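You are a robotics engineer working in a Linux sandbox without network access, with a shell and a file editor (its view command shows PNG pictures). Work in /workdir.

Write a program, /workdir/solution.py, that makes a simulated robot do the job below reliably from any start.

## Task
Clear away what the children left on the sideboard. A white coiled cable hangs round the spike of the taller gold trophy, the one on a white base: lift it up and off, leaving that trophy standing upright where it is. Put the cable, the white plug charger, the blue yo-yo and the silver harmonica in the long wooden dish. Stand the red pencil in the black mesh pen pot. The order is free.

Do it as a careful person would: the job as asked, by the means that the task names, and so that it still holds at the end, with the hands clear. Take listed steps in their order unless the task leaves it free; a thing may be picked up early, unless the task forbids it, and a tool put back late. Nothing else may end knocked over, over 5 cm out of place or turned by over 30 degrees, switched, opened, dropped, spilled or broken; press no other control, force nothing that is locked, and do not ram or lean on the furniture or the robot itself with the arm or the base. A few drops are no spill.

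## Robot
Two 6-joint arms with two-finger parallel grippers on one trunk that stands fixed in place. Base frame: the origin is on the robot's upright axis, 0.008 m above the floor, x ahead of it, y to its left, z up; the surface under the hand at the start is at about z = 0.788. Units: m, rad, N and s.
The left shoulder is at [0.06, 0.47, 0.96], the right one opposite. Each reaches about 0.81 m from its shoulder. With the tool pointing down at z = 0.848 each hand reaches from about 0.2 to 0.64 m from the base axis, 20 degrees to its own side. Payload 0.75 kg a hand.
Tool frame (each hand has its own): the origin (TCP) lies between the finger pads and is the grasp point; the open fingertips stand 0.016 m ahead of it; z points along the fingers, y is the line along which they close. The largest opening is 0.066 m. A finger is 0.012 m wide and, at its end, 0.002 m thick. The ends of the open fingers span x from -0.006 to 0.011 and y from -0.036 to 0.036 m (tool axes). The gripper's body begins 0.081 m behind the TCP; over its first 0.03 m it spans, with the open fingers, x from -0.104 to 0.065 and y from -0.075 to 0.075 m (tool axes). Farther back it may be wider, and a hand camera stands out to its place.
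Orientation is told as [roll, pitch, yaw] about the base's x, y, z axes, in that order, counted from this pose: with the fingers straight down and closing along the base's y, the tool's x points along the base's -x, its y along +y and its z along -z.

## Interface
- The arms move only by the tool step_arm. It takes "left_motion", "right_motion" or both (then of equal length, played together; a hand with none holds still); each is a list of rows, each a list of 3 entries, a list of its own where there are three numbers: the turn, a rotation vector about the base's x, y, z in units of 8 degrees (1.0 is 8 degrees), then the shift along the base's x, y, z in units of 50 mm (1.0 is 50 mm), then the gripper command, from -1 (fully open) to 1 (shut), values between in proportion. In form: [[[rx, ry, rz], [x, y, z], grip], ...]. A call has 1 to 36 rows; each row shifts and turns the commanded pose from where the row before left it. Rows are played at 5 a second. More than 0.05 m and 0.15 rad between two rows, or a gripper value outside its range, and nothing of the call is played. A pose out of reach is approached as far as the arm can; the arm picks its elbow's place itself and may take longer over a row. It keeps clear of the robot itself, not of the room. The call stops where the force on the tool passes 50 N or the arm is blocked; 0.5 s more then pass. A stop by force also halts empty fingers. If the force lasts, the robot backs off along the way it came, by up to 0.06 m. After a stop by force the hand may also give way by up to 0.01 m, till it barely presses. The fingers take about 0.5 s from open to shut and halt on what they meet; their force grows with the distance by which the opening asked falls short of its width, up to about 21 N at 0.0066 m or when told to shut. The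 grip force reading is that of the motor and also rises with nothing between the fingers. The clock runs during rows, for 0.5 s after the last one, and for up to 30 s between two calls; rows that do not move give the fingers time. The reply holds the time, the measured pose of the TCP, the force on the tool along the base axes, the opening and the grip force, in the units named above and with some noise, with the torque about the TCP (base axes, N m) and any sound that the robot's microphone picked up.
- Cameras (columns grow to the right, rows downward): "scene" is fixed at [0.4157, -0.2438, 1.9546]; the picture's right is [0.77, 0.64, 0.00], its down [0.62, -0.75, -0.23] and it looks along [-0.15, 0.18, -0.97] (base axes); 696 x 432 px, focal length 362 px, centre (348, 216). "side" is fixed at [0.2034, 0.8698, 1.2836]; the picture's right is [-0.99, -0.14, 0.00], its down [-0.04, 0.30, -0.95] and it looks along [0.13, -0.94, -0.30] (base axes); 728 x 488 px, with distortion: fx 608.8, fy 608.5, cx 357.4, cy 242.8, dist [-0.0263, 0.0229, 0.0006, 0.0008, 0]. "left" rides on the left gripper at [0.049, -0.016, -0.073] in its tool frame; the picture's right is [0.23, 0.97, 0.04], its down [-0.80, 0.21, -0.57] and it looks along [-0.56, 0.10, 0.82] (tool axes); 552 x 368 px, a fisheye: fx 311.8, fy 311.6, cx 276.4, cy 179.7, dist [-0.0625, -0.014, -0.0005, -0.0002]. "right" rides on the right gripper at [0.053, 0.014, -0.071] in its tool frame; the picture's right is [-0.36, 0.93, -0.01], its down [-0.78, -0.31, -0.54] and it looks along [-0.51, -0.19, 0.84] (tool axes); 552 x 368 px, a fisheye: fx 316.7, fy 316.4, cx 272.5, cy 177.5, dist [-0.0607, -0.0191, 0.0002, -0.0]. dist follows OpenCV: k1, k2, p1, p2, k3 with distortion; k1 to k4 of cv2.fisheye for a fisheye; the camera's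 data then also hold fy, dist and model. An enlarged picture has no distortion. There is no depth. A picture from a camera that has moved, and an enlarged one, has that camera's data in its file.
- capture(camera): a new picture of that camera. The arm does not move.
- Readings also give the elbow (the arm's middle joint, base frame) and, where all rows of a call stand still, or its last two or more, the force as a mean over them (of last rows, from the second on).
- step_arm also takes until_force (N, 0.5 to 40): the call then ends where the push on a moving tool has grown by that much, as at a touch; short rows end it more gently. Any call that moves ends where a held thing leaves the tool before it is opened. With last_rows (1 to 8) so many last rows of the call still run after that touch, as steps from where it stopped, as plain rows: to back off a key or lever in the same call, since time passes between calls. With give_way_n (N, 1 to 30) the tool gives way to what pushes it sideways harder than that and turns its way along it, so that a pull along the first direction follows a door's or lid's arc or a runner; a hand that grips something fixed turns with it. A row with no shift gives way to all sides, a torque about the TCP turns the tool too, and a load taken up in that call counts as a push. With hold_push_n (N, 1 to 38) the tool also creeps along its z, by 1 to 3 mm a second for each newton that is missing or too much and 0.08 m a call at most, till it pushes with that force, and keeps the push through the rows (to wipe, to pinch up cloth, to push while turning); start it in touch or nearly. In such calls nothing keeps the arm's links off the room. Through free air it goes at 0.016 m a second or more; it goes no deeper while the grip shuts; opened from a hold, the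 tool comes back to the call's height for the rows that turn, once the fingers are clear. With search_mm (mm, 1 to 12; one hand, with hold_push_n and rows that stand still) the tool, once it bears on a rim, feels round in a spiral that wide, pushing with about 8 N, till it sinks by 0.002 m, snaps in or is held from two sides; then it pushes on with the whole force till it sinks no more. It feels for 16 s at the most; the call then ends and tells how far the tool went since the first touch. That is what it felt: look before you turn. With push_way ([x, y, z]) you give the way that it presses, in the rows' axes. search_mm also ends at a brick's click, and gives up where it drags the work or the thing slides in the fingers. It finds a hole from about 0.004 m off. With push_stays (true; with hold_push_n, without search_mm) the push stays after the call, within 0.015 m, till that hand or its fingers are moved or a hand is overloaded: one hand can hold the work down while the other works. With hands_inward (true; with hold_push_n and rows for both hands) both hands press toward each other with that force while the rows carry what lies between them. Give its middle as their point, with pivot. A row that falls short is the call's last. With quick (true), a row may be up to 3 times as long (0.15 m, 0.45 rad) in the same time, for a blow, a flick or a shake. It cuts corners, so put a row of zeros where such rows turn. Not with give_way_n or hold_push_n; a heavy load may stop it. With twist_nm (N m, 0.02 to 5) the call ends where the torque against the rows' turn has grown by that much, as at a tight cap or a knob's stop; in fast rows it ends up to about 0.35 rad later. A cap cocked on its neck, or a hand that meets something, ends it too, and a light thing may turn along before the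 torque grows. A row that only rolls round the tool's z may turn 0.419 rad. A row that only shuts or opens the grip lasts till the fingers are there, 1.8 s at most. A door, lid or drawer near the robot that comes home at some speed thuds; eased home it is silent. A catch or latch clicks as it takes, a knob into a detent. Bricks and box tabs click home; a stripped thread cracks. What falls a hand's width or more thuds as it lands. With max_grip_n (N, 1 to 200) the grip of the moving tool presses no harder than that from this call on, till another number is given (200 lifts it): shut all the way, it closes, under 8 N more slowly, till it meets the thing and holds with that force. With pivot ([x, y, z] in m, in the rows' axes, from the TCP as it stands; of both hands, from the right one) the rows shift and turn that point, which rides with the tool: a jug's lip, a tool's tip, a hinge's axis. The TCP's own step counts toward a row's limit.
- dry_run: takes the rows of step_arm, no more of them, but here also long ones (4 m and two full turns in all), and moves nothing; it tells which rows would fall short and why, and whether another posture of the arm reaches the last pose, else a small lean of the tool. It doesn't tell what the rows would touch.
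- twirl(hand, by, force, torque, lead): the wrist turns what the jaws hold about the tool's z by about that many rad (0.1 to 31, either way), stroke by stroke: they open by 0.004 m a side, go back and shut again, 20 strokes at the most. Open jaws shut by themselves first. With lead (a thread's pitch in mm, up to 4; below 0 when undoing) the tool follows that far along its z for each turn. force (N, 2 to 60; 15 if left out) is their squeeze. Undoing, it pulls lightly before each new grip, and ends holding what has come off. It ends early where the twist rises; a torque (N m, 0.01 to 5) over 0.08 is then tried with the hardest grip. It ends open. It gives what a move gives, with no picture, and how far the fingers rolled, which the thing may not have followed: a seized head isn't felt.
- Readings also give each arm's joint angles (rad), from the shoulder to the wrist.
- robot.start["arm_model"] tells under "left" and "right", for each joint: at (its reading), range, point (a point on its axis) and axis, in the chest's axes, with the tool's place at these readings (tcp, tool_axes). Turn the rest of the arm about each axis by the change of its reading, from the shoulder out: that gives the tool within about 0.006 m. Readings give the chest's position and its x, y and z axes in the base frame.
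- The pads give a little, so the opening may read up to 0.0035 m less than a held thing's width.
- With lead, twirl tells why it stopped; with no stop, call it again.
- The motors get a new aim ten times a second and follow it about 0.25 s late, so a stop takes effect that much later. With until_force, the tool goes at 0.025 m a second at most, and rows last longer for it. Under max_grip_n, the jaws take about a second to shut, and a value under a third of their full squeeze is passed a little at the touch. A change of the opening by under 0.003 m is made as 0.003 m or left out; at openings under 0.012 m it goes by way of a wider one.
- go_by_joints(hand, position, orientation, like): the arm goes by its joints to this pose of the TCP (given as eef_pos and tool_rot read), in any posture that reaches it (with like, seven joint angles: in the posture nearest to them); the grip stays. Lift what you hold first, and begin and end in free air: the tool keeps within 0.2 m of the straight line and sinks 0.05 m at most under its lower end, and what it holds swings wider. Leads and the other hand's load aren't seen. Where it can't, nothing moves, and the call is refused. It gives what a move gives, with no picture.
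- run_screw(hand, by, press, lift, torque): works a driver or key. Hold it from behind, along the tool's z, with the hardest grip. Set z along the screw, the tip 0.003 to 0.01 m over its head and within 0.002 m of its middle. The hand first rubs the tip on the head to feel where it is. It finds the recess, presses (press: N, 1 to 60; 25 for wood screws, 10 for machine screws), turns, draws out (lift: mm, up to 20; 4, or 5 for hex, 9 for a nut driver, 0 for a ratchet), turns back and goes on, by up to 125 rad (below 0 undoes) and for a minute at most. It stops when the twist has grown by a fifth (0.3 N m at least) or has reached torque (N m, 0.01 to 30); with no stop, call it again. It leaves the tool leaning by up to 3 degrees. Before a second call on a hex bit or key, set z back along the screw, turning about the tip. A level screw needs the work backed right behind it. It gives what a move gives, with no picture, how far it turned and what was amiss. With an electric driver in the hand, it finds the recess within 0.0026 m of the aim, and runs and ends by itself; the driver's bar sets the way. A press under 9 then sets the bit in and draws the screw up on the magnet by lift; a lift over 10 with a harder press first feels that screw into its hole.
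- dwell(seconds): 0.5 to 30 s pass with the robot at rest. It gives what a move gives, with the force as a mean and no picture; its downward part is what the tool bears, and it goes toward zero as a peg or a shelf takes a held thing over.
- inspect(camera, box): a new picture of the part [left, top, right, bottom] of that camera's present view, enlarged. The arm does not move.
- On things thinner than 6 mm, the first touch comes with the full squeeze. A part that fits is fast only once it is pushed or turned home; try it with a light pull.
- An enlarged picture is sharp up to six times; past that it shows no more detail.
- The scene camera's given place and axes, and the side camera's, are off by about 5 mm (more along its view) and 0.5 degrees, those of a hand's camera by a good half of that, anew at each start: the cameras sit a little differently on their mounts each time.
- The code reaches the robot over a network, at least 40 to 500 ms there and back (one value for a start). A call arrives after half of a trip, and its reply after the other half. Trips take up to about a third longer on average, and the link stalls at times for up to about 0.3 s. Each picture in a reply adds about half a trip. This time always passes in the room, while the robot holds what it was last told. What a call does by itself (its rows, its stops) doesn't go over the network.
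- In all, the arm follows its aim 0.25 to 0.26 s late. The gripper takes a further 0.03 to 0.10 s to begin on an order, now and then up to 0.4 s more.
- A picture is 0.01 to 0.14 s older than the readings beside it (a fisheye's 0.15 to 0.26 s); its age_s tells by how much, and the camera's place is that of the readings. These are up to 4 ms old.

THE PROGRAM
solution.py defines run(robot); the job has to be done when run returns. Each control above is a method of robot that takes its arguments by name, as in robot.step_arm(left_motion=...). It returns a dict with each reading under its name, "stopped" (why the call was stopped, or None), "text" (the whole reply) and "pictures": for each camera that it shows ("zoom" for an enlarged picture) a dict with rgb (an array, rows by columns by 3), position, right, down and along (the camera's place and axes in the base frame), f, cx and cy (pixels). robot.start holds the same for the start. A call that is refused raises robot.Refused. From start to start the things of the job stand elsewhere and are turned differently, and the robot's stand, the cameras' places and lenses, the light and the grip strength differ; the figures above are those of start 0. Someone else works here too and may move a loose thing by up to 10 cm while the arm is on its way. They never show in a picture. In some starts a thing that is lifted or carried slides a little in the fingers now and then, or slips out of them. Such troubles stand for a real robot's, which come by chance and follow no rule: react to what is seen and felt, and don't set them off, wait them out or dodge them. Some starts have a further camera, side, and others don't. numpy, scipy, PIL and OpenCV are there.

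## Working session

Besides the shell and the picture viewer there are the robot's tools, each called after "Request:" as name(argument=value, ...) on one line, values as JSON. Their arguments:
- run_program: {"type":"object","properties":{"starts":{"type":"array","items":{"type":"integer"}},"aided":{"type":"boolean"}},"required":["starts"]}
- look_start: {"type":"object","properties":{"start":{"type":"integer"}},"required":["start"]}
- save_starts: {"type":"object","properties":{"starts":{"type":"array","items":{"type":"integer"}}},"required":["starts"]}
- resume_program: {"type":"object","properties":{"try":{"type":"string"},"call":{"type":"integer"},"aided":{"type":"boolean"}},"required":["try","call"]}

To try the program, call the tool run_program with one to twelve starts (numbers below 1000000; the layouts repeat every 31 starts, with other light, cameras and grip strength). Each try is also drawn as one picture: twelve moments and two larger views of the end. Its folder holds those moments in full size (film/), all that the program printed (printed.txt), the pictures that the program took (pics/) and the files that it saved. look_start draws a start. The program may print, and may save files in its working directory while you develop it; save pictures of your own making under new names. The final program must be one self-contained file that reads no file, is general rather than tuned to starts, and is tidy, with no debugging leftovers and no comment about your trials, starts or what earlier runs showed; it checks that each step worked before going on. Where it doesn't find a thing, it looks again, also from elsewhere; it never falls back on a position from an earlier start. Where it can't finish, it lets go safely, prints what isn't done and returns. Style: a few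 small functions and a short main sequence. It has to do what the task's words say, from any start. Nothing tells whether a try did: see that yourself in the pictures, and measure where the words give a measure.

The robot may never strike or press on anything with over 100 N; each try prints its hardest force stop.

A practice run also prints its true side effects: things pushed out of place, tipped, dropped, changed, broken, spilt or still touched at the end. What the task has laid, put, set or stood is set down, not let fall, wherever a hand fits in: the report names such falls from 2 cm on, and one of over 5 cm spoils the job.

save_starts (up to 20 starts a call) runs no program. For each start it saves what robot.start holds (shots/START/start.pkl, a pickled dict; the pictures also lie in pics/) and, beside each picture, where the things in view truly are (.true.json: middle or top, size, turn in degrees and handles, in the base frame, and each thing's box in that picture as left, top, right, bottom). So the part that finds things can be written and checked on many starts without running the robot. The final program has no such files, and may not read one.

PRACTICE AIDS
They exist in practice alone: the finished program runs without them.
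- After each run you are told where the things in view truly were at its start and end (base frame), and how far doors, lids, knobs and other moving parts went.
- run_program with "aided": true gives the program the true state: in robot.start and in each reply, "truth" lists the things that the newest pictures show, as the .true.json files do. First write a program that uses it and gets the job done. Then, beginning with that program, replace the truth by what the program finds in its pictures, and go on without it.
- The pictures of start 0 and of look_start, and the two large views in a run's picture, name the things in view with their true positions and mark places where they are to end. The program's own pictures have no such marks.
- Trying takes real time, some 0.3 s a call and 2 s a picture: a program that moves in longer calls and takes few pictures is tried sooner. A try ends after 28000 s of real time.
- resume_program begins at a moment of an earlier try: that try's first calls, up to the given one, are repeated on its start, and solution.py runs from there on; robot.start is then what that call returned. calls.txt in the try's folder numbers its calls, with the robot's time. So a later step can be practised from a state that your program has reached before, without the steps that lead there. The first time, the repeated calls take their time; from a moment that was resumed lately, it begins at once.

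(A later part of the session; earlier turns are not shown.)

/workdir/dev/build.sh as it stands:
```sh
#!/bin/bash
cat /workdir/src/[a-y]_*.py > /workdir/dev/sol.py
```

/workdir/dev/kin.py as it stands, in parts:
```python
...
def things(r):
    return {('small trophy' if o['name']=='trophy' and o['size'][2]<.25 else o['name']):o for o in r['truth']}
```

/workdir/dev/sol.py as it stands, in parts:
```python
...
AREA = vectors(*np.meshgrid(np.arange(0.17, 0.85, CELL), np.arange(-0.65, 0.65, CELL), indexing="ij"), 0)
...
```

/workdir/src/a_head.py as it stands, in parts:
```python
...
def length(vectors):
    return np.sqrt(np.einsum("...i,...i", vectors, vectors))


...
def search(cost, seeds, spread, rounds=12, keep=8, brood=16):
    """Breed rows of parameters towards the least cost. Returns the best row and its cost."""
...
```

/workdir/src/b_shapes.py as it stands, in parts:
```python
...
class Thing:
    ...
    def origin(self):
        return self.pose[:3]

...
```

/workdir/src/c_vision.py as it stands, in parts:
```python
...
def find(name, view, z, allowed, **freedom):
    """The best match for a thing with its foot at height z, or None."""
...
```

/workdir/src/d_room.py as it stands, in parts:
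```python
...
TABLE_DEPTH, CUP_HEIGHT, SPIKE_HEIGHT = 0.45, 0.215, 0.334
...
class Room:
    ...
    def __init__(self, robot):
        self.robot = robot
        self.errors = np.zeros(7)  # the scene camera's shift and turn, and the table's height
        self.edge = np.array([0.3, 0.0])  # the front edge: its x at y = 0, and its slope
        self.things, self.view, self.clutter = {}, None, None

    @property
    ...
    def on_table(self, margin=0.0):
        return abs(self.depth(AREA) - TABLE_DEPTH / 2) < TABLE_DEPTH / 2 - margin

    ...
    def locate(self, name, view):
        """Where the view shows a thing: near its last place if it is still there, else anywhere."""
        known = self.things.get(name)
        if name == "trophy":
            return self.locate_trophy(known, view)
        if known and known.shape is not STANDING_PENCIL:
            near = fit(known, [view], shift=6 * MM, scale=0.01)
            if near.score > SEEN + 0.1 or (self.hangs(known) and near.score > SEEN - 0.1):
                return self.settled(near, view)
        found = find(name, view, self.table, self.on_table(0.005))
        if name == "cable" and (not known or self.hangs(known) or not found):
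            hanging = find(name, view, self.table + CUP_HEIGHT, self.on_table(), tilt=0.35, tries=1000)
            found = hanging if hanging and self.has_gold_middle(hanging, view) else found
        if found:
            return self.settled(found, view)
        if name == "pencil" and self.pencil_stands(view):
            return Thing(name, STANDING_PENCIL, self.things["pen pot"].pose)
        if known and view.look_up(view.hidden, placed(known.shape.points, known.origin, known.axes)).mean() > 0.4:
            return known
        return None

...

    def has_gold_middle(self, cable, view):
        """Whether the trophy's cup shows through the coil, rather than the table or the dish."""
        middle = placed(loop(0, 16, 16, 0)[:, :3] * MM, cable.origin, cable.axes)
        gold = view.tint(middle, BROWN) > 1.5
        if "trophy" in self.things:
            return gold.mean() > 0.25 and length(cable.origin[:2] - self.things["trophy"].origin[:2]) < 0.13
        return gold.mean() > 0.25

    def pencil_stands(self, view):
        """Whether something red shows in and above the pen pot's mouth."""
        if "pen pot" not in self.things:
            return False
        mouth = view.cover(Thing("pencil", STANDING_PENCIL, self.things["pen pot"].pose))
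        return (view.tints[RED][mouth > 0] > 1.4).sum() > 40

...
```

```bash
cd /workdir/src && python3 - <<'EOF'
s=open('d_room.py').read()
a=s.index('        found = find(name, view, self.table, self.on_table(0.005))'); b=s.index('        if found:')
s=s[:a]+'''        found = self.search(name, view)
'''+s[b:]
a=s.index('    def has_gold_middle'); b=s.index('    def pencil_stands')
s=s[:a]+'''    def search(self, name, view):
        """The best match anywhere on the sideboard; for the cable also at the height of the trophy's cup."""
        lying = find(name, view, self.table, self.on_table(0.005))
        if name != "cable":
            return lying
        trophy = self.things.get("trophy")
        near = length(AREA[..., :2] - trophy.origin[:2]) < 0.13 if trophy else self.on_table()
        hanging = find(name, view, self.table + CUP_HEIGHT, near, tilt=0.35, tries=1000) if self.may_hang else None
        return hanging if hanging and (not trophy or not lying or hanging.score > lying.score) else lying

'''+s[b:]
s=s.replace("self.things, self.view, self.clutter = {}, None, None","self.things, self.view, self.clutter = {}, None, None\n        self.may_hang = True  # until the cable has been carried away from the trophy")
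open('d_room.py','w').write(s)
EOF
cd ../dev; ./build.sh; python3 t7.py | grep '^14'
```

```text
14  |dis 0.83   5   3 |pen 0.66   1   1 |cab 0.69  14  -4 |tro 0.58   2   6 |yo- 0.91   2   4 |pen 0.92  12   3 |har 0.97   3   4 |cha 0.88  -1  -6 4.2s 4
```

View /workdir/view/m1.png

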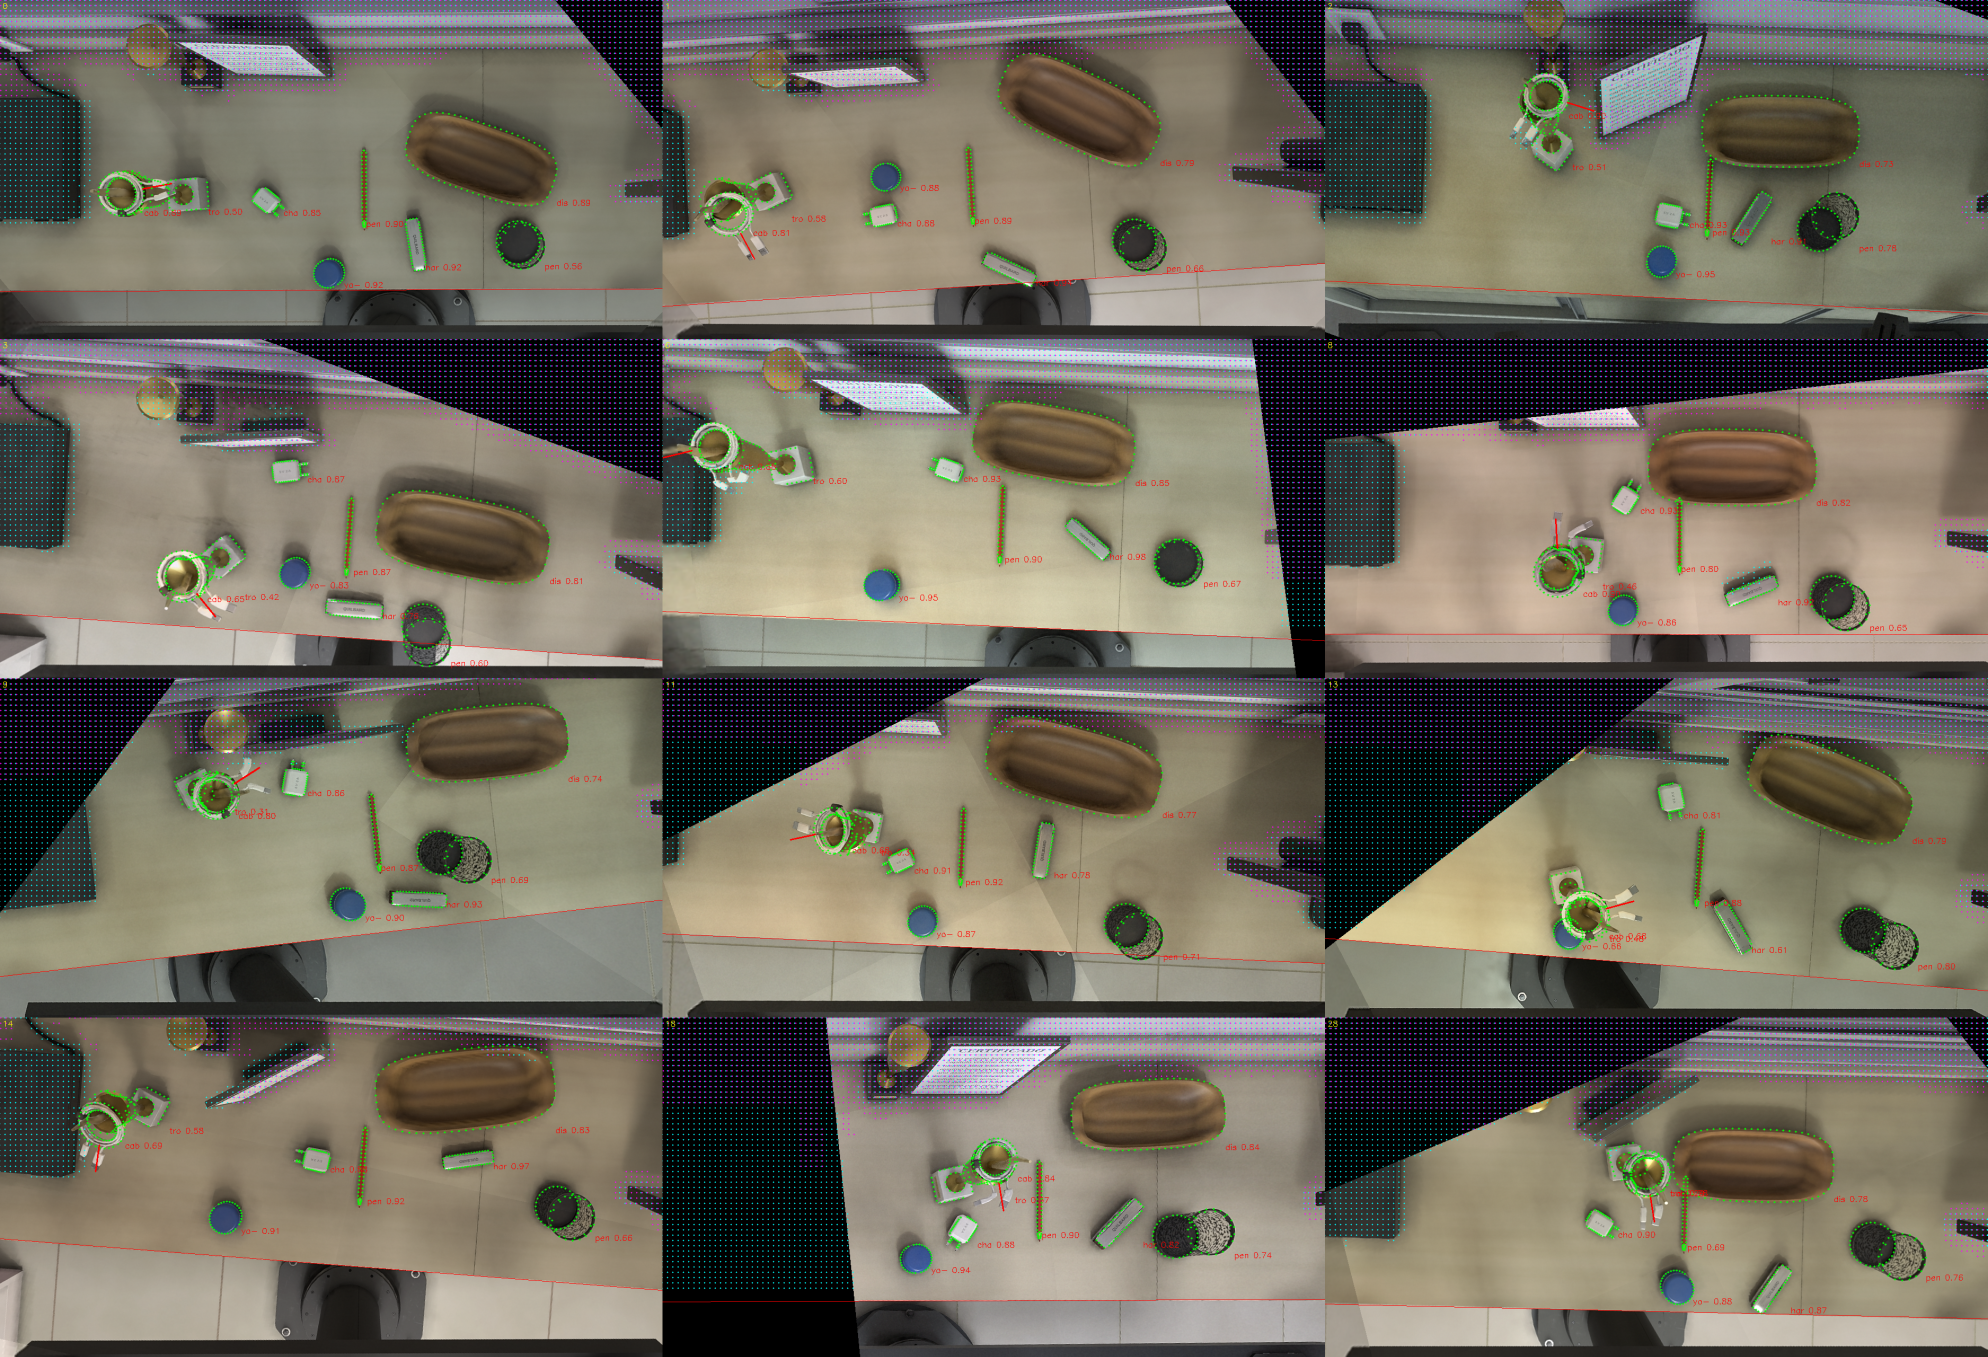

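```bash
cd /workdir; ls; ls src dev runs; wc -l src/*.py; cat dev/build.sh; cat src/a_head.py src/b_shapes.py
```

```text
dev
pics
runs
shots
solution.py
src
start0
view
dev:
build.sh
calib.py
calib2.py
camerr.py
camerr2.py
common.py
draw.py
fric.py
fric2.py
fric3.py
kin.py
mont.py
ortho.py
shape.py
sol.py
summ.py
t1.py
t2.py
t3.py
t4.py
t5.py
t6.py
t7.py

runs:
003_start0
004_start0
004_start31
004_start62
005_start0
005_start17
005_start5
006_start0
006_start1
006_start11
006_start13
006_start14
006_start18
006_start2
006_start28
006_start3
006_start6
006_start8
006_start9

src:
a_head.py
b_shapes.py
c_vision.py
d_room.py
e_arm.py
f_calib.py
   67 src/a_head.py
  130 src/b_shapes.py
  180 src/c_vision.py
  178 src/d_room.py
  229 src/e_arm.py
  121 src/f_calib.py
  905 total
#!/bin/bash
cat /workdir/src/[a-y]_*.py > /workdir/dev/sol.py
"""Clear the sideboard: cable, charger, yo-yo and harmonica into the dish, pencil into the pen pot.

The things are found by fitting their outlines to the pictures. The arms are calibrated against
them with the hand cameras. Then one thing at a time is planned, moved and looked for again.
Lengths are in metres and angles in radians, unless they are marked as millimetres.
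"""
from copy import copy
from dataclasses import dataclass, replace

import cv2
import numpy as np
from scipy import ndimage
from scipy.optimize import least_squares
from scipy.sparse.csgraph import dijkstra
from scipy.spatial.transform import Rotation

MM = 0.001
UP = np.array([0.0, 0.0, 1.0])
RANDOM = np.random.default_rng(0)


# ---------------------------------------------------------------- Geometry and search

def turn(axes, *angles):
    """Rotation matrices for successive turns about the named axes."""
    result = np.eye(3)
    for axis, angle in zip(axes, angles):
        i, j = {"x": (1, 2), "y": (2, 0), "z": (0, 1)}[axis]
        step = np.tile(np.eye(3), np.shape(angle) + (1, 1))
        step[..., i, i] = step[..., j, j] = np.cos(angle)
        step[..., j, i], step[..., i, j] = np.sin(angle), -np.sin(angle)
        result = result @ step
    return result


def length(vectors):
    return np.sqrt(np.einsum("...i,...i", vectors, vectors))


def unit(vectors):
    return vectors / (length(vectors)[..., None] + 1e-12)


def vectors(*parts):
    return np.stack(np.broadcast_arrays(*parts), axis=-1)


def placed(points, origin, axes):
    """Points given in a frame, or in each of many frames, as seen from outside it."""
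    return np.expand_dims(origin, -2) + points @ np.swapaxes(axes, -1, -2)


def excess(value, limit=0.0):
    return np.maximum(value - limit, 0.0)


def search(cost, seeds, spread, rounds=12, keep=8, brood=16):
    """Breed rows of parameters towards the least cost. Returns the best row and its cost."""
    for step in np.geomspace(1, 0.04, rounds):
        best = seeds[np.argsort(cost(seeds))[:keep]]
        young = np.repeat(best, keep * brood // len(best), axis=0)
        change = RANDOM.normal(size=young.shape) * (RANDOM.random(young.shape) < 0.6)
        seeds = np.vstack([best, young + change * spread * step])
    costs = cost(seeds)
    return seeds[costs.argmin()], costs.min()


# ---------------------------------------------------------------- What the things look like (mm)

WHITE, BLUE, BROWN, RED, DARK = range(5)


def loop(tint, half_x, half_y, z, power=2, count=32, tube=0, rise=0, hole=False):
    """Edges round a superellipse. Each row: point, tangent, tube radius, half height, tint."""
    angle = np.linspace(0, 2 * np.pi, 721)
    circle = vectors(np.cos(angle), np.sin(angle))
    curve = np.sign(circle) * np.abs(circle) ** (2 / power) * [half_x, half_y]
    run = np.r_[0, np.cumsum(length(np.diff(curve, axis=0)))]
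    stops = (np.arange(count) + 0.5) * run[-1] / count
    x, y = (np.interp(stops, run, part) for part in curve.T)
    dx, dy = (np.interp(stops, run, part) * (-1 if hole else 1) for part in unit(np.gradient(curve, axis=0)).T)
    return vectors(x, y, z, dx, dy, 0, tube, rise, tint)


def rod(tint, start, end, radii, count):
    """Edges along both sides of a rod or cone."""
    points = np.linspace(start, end, count).T
    radius = np.linspace(*radii, count)
    return np.vstack([vectors(*points, *(side * np.subtract(end, start)), radius, 0, tint) for side in (1, -1)])


def block(half_x, half_y, corner, bottom, top, x=0, wall=np.inf):
    """An upright solid with rounded corners, hollow if it has a wall."""
    return np.array([x, half_x, half_y, corner, bottom, top, wall]) * MM


def disc(radius, bottom, top, wall=np.inf):
    return block(radius, radius, radius, bottom, top, wall=wall)


ROUND = np.zeros((1, 3))
OBLONG = vectors(0, 0, np.radians(np.arange(0, 180, 10)))
TILTED = np.array([[0, 0, 0], [0.7, 0, 0], [0, 0.7, 0], [0.5, 0.5, 0], [0.5, -0.5, 0]])


class Shape:
    """A thing's edges, for finding it, and its solid blocks, for keeping clear of it."""

    def __init__(self, attitudes, edges, blocks, size_range=0.09):
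        self.attitudes, self.blocks, self.size_range = attitudes, blocks, size_range
        edges = np.vstack(edges)
        self.points, self.tangents = edges[:, :3] * MM, edges[:, 3:6]
        self.tube, self.rise, self.tints = edges[:, 6:7] * MM, edges[:, 7:8] * MM, edges[:, 8]
        self.width, self.height = min(2 * blocks[0][2], blocks[0][6]), blocks[0][5]


# The first shape of each thing is the usual one; a second one is the thing lying on its side.
SHAPES = {
    "dish": [Shape(OBLONG, [loop(BROWN, 150, 68, 46, 3.3, 64)],
                   [block(120, 56, 42, 0, 10), block(126, 63, 50, 0, 22, wall=12),
                    block(138, 66, 53, 22, 35, wall=10), block(148, 68, 55, 35, 48, wall=8)])],
    "pen pot": [Shape(ROUND, [loop(DARK, 40, 40, 4, rise=3), loop(DARK, 38, 38, 96, count=20, tube=2),
                              loop(DARK, 38, 38, 96, count=12, tube=2, hole=True)],
                      [disc(41, 0, 99, wall=5), disc(41, 0, 7)], 0.04)],
    "cable": [Shape(TILTED, [loop(WHITE, 30, 30, 7, tube=5, rise=1.5),
                             loop(WHITE, 30, 30, 7, tube=5, rise=1.5, hole=True)],
                    [disc(35, 1, 13, wall=10), block(23, 26, 12, 2, 12, x=58)])],
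    "trophy": [Shape(ROUND, [loop(BROWN, 34, 34, 212, count=20), loop(BROWN, 18, 18, 38, count=12),
                             loop(WHITE, 28, 28, 18, 12, 24, rise=18),
                             rod(BROWN, (0, 0, 90), (0, 0, 122), (8, 20), 4),
                             rod(BROWN, (0, 0, 130), (0, 0, 178), (21, 25), 6),
                             rod(BROWN, (0, 0, 185), (0, 0, 208), (26.5, 33), 4)],
                     [block(29, 29, 3, 0, 38), disc(14, 38, 110), disc(26, 110, 185), disc(35, 185, 206),
                      disc(8, 206, 238), disc(13, 238, 300), disc(15, 300, 334)], 0.06)],
    "yo-yo": [Shape(ROUND, [loop(BLUE, 21, 21, 18, tube=6, rise=10)], [disc(27.5, 0, 36)]),
              Shape(OBLONG, [loop(BLUE, 21.5, 12, 27, 5, tube=6, rise=12)], [block(27.5, 18, 6, 0, 55)])],
    "pencil": [Shape(OBLONG, [rod(RED, (-61, 0, 3.5), (61, 0, 3.5), (3.6, 3.6), 18),
                              [[65, 0, 3.5, 0, 1, 0, 0, 0, RED], [-65, 0, 3.5, 0, -1, 0, 0, 0, RED]] * 3,
                              rod(BROWN, (68, 0, 3.5), (76, 0, 3.5), (3, 1.5), 4)],
                     [block(75, 3.6, 1, 0, 7, x=8)], 0.02)],
    "harmonica": [Shape(OBLONG, [loop(WHITE, 47, 10, 18, 14, 40, tube=3)], [block(51, 14, 2, 0, 21.5)]),
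                  Shape(OBLONG, [loop(WHITE, 48, 8, 14, 14, 40, tube=3, rise=10)], [block(51, 11, 2, 0, 28)])],
    "charger": [Shape(OBLONG, [loop(WHITE, 19, 13.5, 12, 9, tube=4.5, rise=7),
                               rod(WHITE, (31, 9.5, 12), (36, 9.5, 12), (1.5, 1.5), 2),
                               rod(WHITE, (31, -9.5, 12), (36, -9.5, 12), (1.5, 1.5), 2)],
                      [block(24, 18, 5, 0, 24), block(8, 11, 1, 10, 14, x=31)]),
                Shape(OBLONG, [loop(WHITE, 19, 7.5, 18, 9, tube=4.5, rise=13),
                               rod(WHITE, (31, 0, 27), (36, 0, 27), (1.5, 1.5), 3)],
                      [block(24, 12, 5, 0, 36), block(8, 2, 1, 7, 29, x=31)])],
}


@dataclass
class Thing:
    """A shape at a pose: x, y, z of its foot, its turns about x, y and z, and its scale."""
    name: str
    shape: Shape
    pose: np.ndarray
    score: float = 0.0

    @property
    def origin(self):
        return self.pose[:3]

    @property
    def axes(self):
        return turn("xyz", *self.pose[3:6])

    @property
    def scale(self):
        return self.pose[6]

    def turned(self, angle):
        return replace(self, pose=self.pose + [0, 0, 0, 0, 0, angle, 0])

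    def hulls(self):
        """Points round the bottom and top of each block, in the thing's own axes."""
        for x, half_x, half_y, corner, bottom, top, _ in self.shape.blocks:
            rim = loop(0, half_x, half_y, 0, 2 * min(half_x, half_y) / corner, 16)[:, :3]
            yield np.vstack([rim + [x, 0, bottom], rim + [x, 0, top]]) * self.scale

    def distance(self, points):
        """How far the points are outside the thing."""
        x, y, z = np.moveaxis((points - self.origin) @ self.axes / self.scale, -1, 0)
        nearest = np.inf
        for middle, half_x, half_y, corner, bottom, top, wall in self.shape.blocks:
            dx, dy = abs(x - middle) - half_x + corner, abs(y) - half_y + corner
            side = beyond(dx, dy) - corner
            nearest = np.minimum(nearest, beyond(np.maximum(side, -side - wall), np.maximum(z - top, bottom - z)))
        return nearest * self.scale


def beyond(first, second):
    """The signed distance from a corner, given the distances beyond its two sides."""
    return np.sqrt(excess(first) ** 2 + excess(second) ** 2) + np.minimum(np.maximum(first, second), 0)
```

```bash
cd /workdir; cat src/c_vision.py src/d_room.py
```

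```text
# ---------------------------------------------------------------- Finding things in pictures

UNSEEN, SEEN = 0.3, 0.52  # an outline's score where it is hidden, and the least that counts as found
CELL = 2.5 * MM
AREA = vectors(*np.meshgrid(np.arange(0.17, 0.85, CELL), np.arange(-0.65, 0.65, CELL), indexing="ij"), 0)


class View:
    """A picture, split into tints. `locate` gives the camera's place and axes as now calibrated."""

    def __init__(self, picture, locate, hidden, table_points):
        self.picture, self.locate, self.hidden = picture, locate, hidden
        red, green, blue = np.log(cv2.GaussianBlur(np.float32(picture["rgb"]), (0, 0), 0.7) + 6).transpose(2, 0, 1)
        colours = np.dstack([blue - red, red - green, (red + green + blue) / 3])
        cool, ruddy, light = (colours - self.table_colour(colours, table_points)).transpose(2, 0, 1).copy()
        pale = np.minimum(cool / 0.1 + excess(light) / 0.25, 2.5)
        white = np.clip(np.minimum(pale, excess(np.minimum(5 * (light + 1), 10 * (0.75 - cool)))), -1.5, None)
        self.tints = np.stack([white, excess(cool) / 0.5, -cool / 0.25, ruddy / 0.5, -light / 0.45])
        light = cv2.medianBlur(light, 5)
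        edges = abs(cv2.GaussianBlur(light, (0, 0), 1.2) - cv2.GaussianBlur(light, (0, 0), 2.5)) > 0.025
        self.busy = grow(edges | (abs(cv2.medianBlur(cool, 5)) > 0.13) | (light < -1.05), 1)

    def table_colour(self, colours, table_points):
        """The colour that the bare table has, or would have, at each pixel."""
        small = colours[4::8, 4::8]
        on_table = np.zeros(small.shape[:2] + (1,), np.float32)
        columns, rows = self.pixels(table_points[self.look_up(self.hidden, table_points) == 0]).astype(int).T // 8
        on_table[np.minimum(rows, len(small) - 1), np.minimum(columns, small.shape[1] - 1)] = 1
        colour = np.median(small[on_table[..., 0] >= on_table.max()], axis=0)
        for _ in range(6):
            weight = on_table * np.exp(-length((small - colour) / [0.08, 0.06, 0.35])[..., None] ** 2)
            total = cv2.GaussianBlur(np.dstack([small * weight, weight]), (0, 0), 6)
            colour = (total[..., :3] + 0.002 * colour) / (total[..., 3:] + 0.002)
        return cv2.resize(np.float32(colour), colours.shape[1::-1])

    def pixels(self, points):
        eye, axes = self.locate()
        return lens(self.picture, (points - eye) @ axes)

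    def look_up(self, mask, points):
        """The mask's value where the points are seen; 1 outside the picture."""
        return ndimage.map_coordinates(mask, np.moveaxis(self.pixels(points), -1, 0)[::-1], order=0, cval=1)

    def tint(self, points, which):
        """The tint seen at the points; NaN where they are hidden or outside the picture."""
        column, row = np.moveaxis(self.pixels(points), -1, 0)
        value = ndimage.map_coordinates(self.tints, np.broadcast_arrays(which, row, column), order=1)
        return np.where(ndimage.map_coordinates(self.hidden, [row, column], order=0, cval=1), np.nan, value)

    def cover(self, thing):
        """The mask of the picture that a thing covers."""
        return paint(self.hidden.shape, [self.pixels(placed(hull, thing.origin, thing.axes)) for hull in thing.hulls()])


def lens(picture, points):
    """Pixels of points that are given in the camera's axes."""
    depth = np.maximum(points[..., 2:], MM)
    flat = points[..., :2] / depth
    if picture.get("model") == "fisheye":
        angle = np.arctan(length(flat))
        flat = unit(flat) * (angle * np.polyval([*picture["dist"][::-1], 1], angle ** 2))[..., None]
    return flat * [picture["f"], picture.get("fy", picture["f"])] + [picture["cx"], picture["cy"]]


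def camera_frame(picture):
    return np.array(picture["position"]), np.column_stack([picture[axis] for axis in ("right", "down", "along")])


def paint(size, patches):
    mask = np.zeros(size, np.uint8)
    for pixels in patches:
        cv2.fillConvexPoly(mask, cv2.convexHull(np.rint(pixels).astype(np.int32)), 1)
    return mask


def grow(mask, pixels):
    return cv2.dilate(np.uint8(mask), cv2.getStructuringElement(cv2.MORPH_ELLIPSE, (2 * pixels + 1,) * 2))


def silhouette(shape, poses, view):
    """For each pose, points on the shape's outline as the view sees it, and the way outward there."""
    axes, scale = turn("xyz", *poses[:, 3:6].T), poses[:, 6, None, None]
    points = placed(scale * shape.points, poses[:, :3], axes)
    out = unit(np.cross(placed(shape.tangents, np.zeros(3), axes), view.locate()[0] - points))
    up = axes[:, None, :, 2]
    return points + scale * (shape.tube * out + shape.rise * up * np.sign((out * up).sum(-1, keepdims=True))), out


def contrast(shape, poses, view, gap):
    """For each pose, how much of the shape's outline shows a step in its tint (-1 to 1)."""
    rim, out = silhouette(shape, poses, view)
    inside, outside = view.tint(np.stack([rim - gap * out, rim + gap * out]), shape.tints)
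    return np.nan_to_num(np.tanh(inside - outside), nan=UNSEEN).mean(axis=1)


def crowding(thing, view):
    """The share of a thing's surroundings that is not bare table: high for a part of something larger."""
    rim, out = silhouette(thing.shape, thing.pose[None], view)
    return view.look_up(view.busy & ~view.hidden, rim + 9 * MM * out).mean()


def fit(thing, views, shift=4 * MM, lift=0.0, tilt=0.0, yaw=0.1, scale=0.03, tries=300):
    """The thing, moved by about the given amounts to where its outline fits the views best."""
    def cost(poses, gap):
        oversize = excess(abs(poses[:, 6] - 1), thing.shape.size_range)
        return 10 * oversize - sum(contrast(thing.shape, poses, view, gap) for view in views) / len(views)

    spread = np.array([shift, shift, lift, tilt, tilt, yaw, scale])
    seeds = np.vstack([thing.pose, thing.pose + spread * RANDOM.normal(size=(tries, 7))])
    spread = np.minimum(spread, [4 * MM, 4 * MM, 4 * MM, 0.15, 0.15, 0.1, 0.03])
    rough, _ = search(lambda poses: cost(poses, 3.5 * MM), seeds, spread, rounds=6)
    pose, _ = search(lambda poses: cost(poses, 1.2 * MM), rough[None], spread / 2, rounds=9)
    score = max(contrast(thing.shape, pose[None], view, 2.2 * MM)[0] for view in views)
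    return replace(thing, pose=pose, score=score)


def likely_poses(shape, view, z, allowed, count=5):
    """The few places in the allowed part of AREA where the view's edges look most like the shape."""
    main = (shape.tints == shape.tints[0]) & (shape.points[:, 2] == shape.points[0, 2])
    tint = view.tint(AREA + UP * (z + shape.points[0, 2]), shape.tints[0]).astype(np.float32)
    slopes = np.nan_to_num([cv2.Sobel(tint, -1, i, 1 - i, ksize=5) / 48 for i in (0, 1)])
    slopes /= np.sqrt(1 + (slopes ** 2).sum(axis=0))
    scores = []
    for attitude in shape.attitudes:
        axes = turn("xyz", *attitude)
        out = unit(np.cross(shape.tangents[main] @ axes.T, UP))
        cells = np.rint((shape.points[main] * [1, 1, 0] @ axes.T + shape.tube[main] * out) / CELL).astype(int)[:, :2]
        reach = abs(cells).max()
        kernel = np.zeros((2 * reach + 1, 2 * reach + 1, 3), np.float32)
        np.add.at(kernel, tuple((cells + reach).T), -out)
        scores.append(sum(cv2.filter2D(slopes[i], -1, kernel[..., i]) for i in (0, 1)))
    best = np.max(scores, axis=0) * allowed
    peaks = np.argwhere((best == ndimage.maximum_filter(best, 9)) & (best > 0))
    for i, j in sorted(peaks, key=lambda cell: -best[tuple(cell)])[:count]:
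        yield np.r_[AREA[i, j, :2], z, shape.attitudes[np.argmax([score[i, j] for score in scores])], 1]


def find(name, view, z, allowed, **freedom):
    """The best match for a thing with its foot at height z, or None."""
    def merit(match):
        return match.score - (0.5 * excess(crowding(match, view), 0.15) if name in ("harmonica", "charger") else 0)

    best, least = None, SEEN
    for shape in SHAPES[name]:
        matches = [fit(Thing(name, shape, pose), [view], **freedom) for pose in likely_poses(shape, view, z, allowed)]
        matches = [match for match in matches if merit(match) > least - 0.1]
        if name in ("pencil", "charger"):
            matches += [fit(match.turned(angle), [view], yaw=0.03) for match in matches for angle in (0, np.pi)]
        if matches and merit(max(matches, key=merit)) > least:
            best = max(matches, key=merit)
            least = merit(best) + 0.12
    return best


def aim_plugs(cable, views):
    """The cable, turned so that its plugs lie a quarter turn on from the dark tie on its coil."""
    angles = np.radians(np.arange(0, 360, 5))
    coil = placed(cable.scale * MM * vectors(30 * np.cos(angles), 30 * np.sin(angles), 8), cable.origin, cable.axes)
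    darkness = 0
    for view in views:
        dark = view.tint(coil, DARK) - 0.2 * view.tint(coil, BROWN)
        if np.isfinite(dark).any():
            darkness = darkness + np.nan_to_num(dark - np.nanmedian(dark))
    tie = angles[ndimage.uniform_filter1d(darkness + 0 * angles, 3, mode="wrap").argmax()]
    return cable.turned(tie + np.radians(95))


def overhead_picture(whole, parts, table):
    """The scene camera's pictures, joined into one that looks straight down at 1 mm a pixel."""
    eye = np.array(whole["position"])
    joined = dict(position=eye, right=[0, -1, 0], down=[-1, 0, 0], along=-UP, rgb=np.zeros((850, 1500, 3), np.uint8),
                  f=(eye[2] - table) / MM, cx=(0.75 - eye[1]) / MM, cy=(0.95 - eye[0]) / MM)
    corners = vectors([0.3, 0.3, 0.6, 0.6], [-0.3, 0.3, 0.3, -0.3], table) - eye
    for picture in [whole, *parts]:
        pixels = [np.float32(lens(each, corners @ camera_frame(each)[1])) for each in (picture, joined)]
        cv2.warpPerspective(np.maximum(picture["rgb"], 1), cv2.getPerspectiveTransform(*pixels), (1500, 850),
                            joined["rgb"], borderMode=cv2.BORDER_TRANSPARENT)
    return joined


# ---------------------------------------------------------------- What is known of the room

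JOBS = {"harmonica": "dish", "charger": "dish", "yo-yo": "dish", "cable": "dish", "pencil": "pen pot"}
TABLE_DEPTH, CUP_HEIGHT, SPIKE_HEIGHT = 0.45, 0.215, 0.334
STANDING_PENCIL = Shape(ROUND, [loop(RED, 40, 40, 120)], [disc(62, 90, 158)])
VOXEL = 0.01
SPACE = vectors(*np.meshgrid(*(np.arange(*span, VOXEL) for span in ((0.1, 0.9), (-0.7, 0.7), (0, 0.6))), indexing="ij"))


class Room:
    """The sideboard, the things on it and the space that other things take up."""

    def __init__(self, robot):
        self.robot = robot
        self.errors = np.zeros(7)  # the scene camera's shift and turn, and the table's height
        self.edge = np.array([0.3, 0.0])  # the front edge: its x at y = 0, and its slope
        self.things, self.view, self.clutter = {}, None, None
        self.may_hang = True  # until the cable has been carried away from the trophy

    @property
    def table(self):
        return 0.795 + self.errors[6]

    def depth(self, points):
        """How far the points lie behind the sideboard's front edge."""
        return points[..., 0] - self.edge[0] - self.edge[1] * points[..., 1]

    def on_table(self, margin=0.0):
        return abs(self.depth(AREA) - TABLE_DEPTH / 2) < TABLE_DEPTH / 2 - margin

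    def table_points(self):
        return AREA[self.on_table(0.02)] + UP * self.table

    def hangs(self, thing):
        return thing.name == "cable" and thing.origin[2] > self.table + 0.1

    def in_dish(self, points):
        """Under 1 for points within the dish's rim."""
        dish = self.things["dish"]
        return (abs(((points - dish.origin) @ dish.axes)[..., :2] / dish.scale / [0.143, 0.063]) ** 3.3).sum(axis=-1)

    def is_done(self, name):
        thing = self.things.get(name)
        if not thing or JOBS[name] not in self.things:
            return False
        if name == "pencil":
            return thing.shape is STANDING_PENCIL
        return not self.hangs(thing) and self.in_dish(thing.origin) < 0.8

    def scene_view(self, sharp):
        """What the scene camera sees now; if sharp, put together from enlarged parts."""
        whole = self.robot.capture(camera="scene")["pictures"]["scene"]
        size = np.array(whole["rgb"].shape[1::-1])
        eye, axes = camera_frame(whole)
        wanted = lens(whole, (AREA[12:-24:8, 60:-20:8].reshape(-1, 3) + UP * self.table - eye) @ axes).clip(0, size - 1)
        low, span = wanted.min(axis=0), np.ptp(wanted, axis=0) + 1
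        step = span / np.ceil(span / (size * whole["f"] / 1100))
        tiles, counts = np.unique((wanted - low) // step, axis=0, return_counts=True)
        boxes = [np.r_[low + tile * step - 1, low + (tile + 1) * step + 1].clip(0, np.tile(size, 2)).tolist()
                 for tile in tiles[counts > 20] if sharp]
        parts = [self.robot.inspect(camera="scene", box=box)["pictures"]["zoom"] for box in boxes]
        picture = overhead_picture(whole, parts, self.table)
        down = camera_frame(picture)[1]
        return View(picture, lambda: (eye + self.errors[:3], turn("xyz", *self.errors[3:6]) @ down),
                    grow(picture["rgb"].max(axis=2) == 0, 5), self.table_points())

    def survey(self):
        """Look at the sideboard, with the arms out of the way, and bring everything up to date."""
        view = self.view = self.scene_view(sharp=True)
        self.find_edge(view)
        unseen, covered = view.hidden.copy(), np.zeros_like(view.hidden)
        for name in SHAPES:
            thing = self.locate(name, view)
            self.things.pop(name, None)
            if thing:
                self.things[name] = thing
                cover = view.cover(thing)
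                covered |= cover
                view.busy &= ~grow(cover, 9)
                if name != "dish" and not self.hangs(thing):
                    view.hidden |= cover
            if name == "trophy" and "cable" in self.things:
                view.hidden |= view.cover(self.things["cable"])
        self.map_clutter(view, unseen, covered)

    def find_edge(self, view):
        """The front edge is the line along which the warm top meets the cooler floor."""
        def cost(lines):
            y = np.linspace(-0.55, 0.55, 80)
            points = vectors(lines[:, :1] + lines[:, 1:] * y, y, self.table)
            top, floor = (view.tint(points + [step, 0, 0], BROWN) for step in (4 * MM, -4 * MM))
            bare = 1 - view.look_up(view.busy, points + [0.015, 0, 0])
            return -np.nan_to_num(np.tanh(4 * (top - floor)) * bare * np.exp(-(top / 0.3) ** 2)).mean(axis=1)

        lines = vectors(*np.meshgrid(np.arange(0.18, 0.38, 0.004), np.arange(-0.2, 0.2, 0.01))).reshape(-1, 2)
        self.edge, _ = search(cost, lines, [2 * MM, 0.005], rounds=4)
        y = np.array([-0.8, 0.8, 0.8, -0.8])
        floor = vectors(self.edge[0] + self.edge[1] * y + [0.008, 0.008, -0.4, -0.4], y, self.table)
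        view.busy &= ~paint(view.busy.shape, [view.pixels(floor)])

    def locate(self, name, view):
        """Where the view shows a thing: near its last place if it is still there, else anywhere."""
        known = self.things.get(name)
        if name == "trophy":
            return self.locate_trophy(known, view)
        if known and known.shape is not STANDING_PENCIL:
            near = fit(known, [view], shift=6 * MM, scale=0.01)
            if near.score > SEEN + 0.1 or (self.hangs(known) and near.score > SEEN - 0.1):
                return self.settled(near, view)
        found = self.search(name, view)
        if found:
            return self.settled(found, view)
        if name == "pencil" and self.pencil_stands(view):
            return Thing(name, STANDING_PENCIL, self.things["pen pot"].pose)
        if known and view.look_up(view.hidden, placed(known.shape.points, known.origin, known.axes)).mean() > 0.4:
            return known
        return None

    def locate_trophy(self, known, view):
        """The tall trophy is the one under the cable; once known, it is followed from its last place."""
        cable = self.things.get("cable")
        if cable and self.hangs(cable) and (not known or length(cable.origin[:2] - known.origin[:2]) > 0.035):
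            guess = Thing("trophy", SHAPES["trophy"][0], np.r_[cable.origin[:2], self.table, 0, 0, 0, known.scale if known else 1])
            return fit(guess, [view], shift=0.015, yaw=1, scale=0, tries=2500)
        if not known:
            return None
        moved = fit(known, [view], shift=0.05, scale=0, tries=3000)
        return moved if moved.score > contrast(known.shape, known.pose[None], view, 3.5 * MM)[0] + 0.15 else known

    def search(self, name, view):
        """The best match anywhere on the sideboard; for the cable also at the height of the trophy's cup."""
        lying = find(name, view, self.table, self.on_table(0.005))
        if name != "cable":
            return lying
        trophy = self.things.get("trophy")
        near = length(AREA[..., :2] - trophy.origin[:2]) < 0.13 if trophy else self.on_table()
        hanging = find(name, view, self.table + CUP_HEIGHT, near, tilt=0.35, tries=1000) if self.may_hang else None
        return hanging if hanging and (not trophy or not lying or hanging.score > lying.score) else lying

    def pencil_stands(self, view):
        """Whether something red shows in and above the pen pot's mouth."""
        if "pen pot" not in self.things:
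            return False
        mouth = view.cover(Thing("pencil", STANDING_PENCIL, self.things["pen pot"].pose))
        return (view.tints[RED][mouth > 0] > 1.4).sum() > 40

    def settled(self, thing, view):
        """The thing, resting on what is under it."""
        if thing.name == "cable" and not (self.hangs(thing) and "cable" in self.things):
            thing = aim_plugs(thing, [view])
        if not self.hangs(thing):
            in_dish = thing.name in JOBS and "dish" in self.things and self.in_dish(thing.origin) < 0.8
            thing.pose[2] = self.table + (0.01 if in_dish else 0)
        return thing

    def map_clutter(self, view, unseen, covered):
        """Distances from the wall and from whatever else may stand on the sideboard."""
        other = cv2.morphologyEx(view.busy & ~unseen, cv2.MORPH_CLOSE, np.ones((11, 11)))
        _, labels, stats, _ = cv2.connectedComponentsWithStats(cv2.morphologyEx(other, cv2.MORPH_OPEN, np.ones((7, 7))))
        other = np.uint8((labels > 0) & (stats[labels, cv2.CC_STAT_AREA] > 700)) | unseen
        feet, depth, y = SPACE[:, :, :1], self.depth(SPACE[:, :, :1]), SPACE[:, :, :1, 1]
        # Heights don't show from above: allow for a television on the right and for tall things at the back.
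        height = np.select([(y < -0.3) & (depth > 0.11), depth > np.where(y > 0.4, 0.37, 0.25)], [0.55, 0.27], 0.07)
        stands = (view.look_up(grow(other, 25), feet + UP * self.table) > 0) & (depth > 0.02) & (SPACE[..., 2] < height)
        stands &= view.look_up(grow(other, 3) | covered & grow(other, 25), SPACE + UP * self.table) > 0
        self.clutter = VOXEL * (ndimage.distance_transform_edt(~(stands | (depth > TABLE_DEPTH))) - 0.5)

    def distance(self, points, without=None):
        """How far the points are from everything but the table's top; exact up to a few centimetres."""
        cells = np.moveaxis(points - SPACE[0, 0, 0] - UP * self.table, -1, 0) / VOXEL
        nearest = ndimage.map_coordinates(self.clutter, cells, order=1, mode="nearest")
        for thing in self.things.values():
            near = length(points[..., :2] - thing.origin[:2]) < (0.22 if thing.name == "dish" else 0.14)
            if thing.name != without and near.any():
                nearest[near] = np.minimum(nearest[near], thing.distance(points[near]))
        return nearest
```

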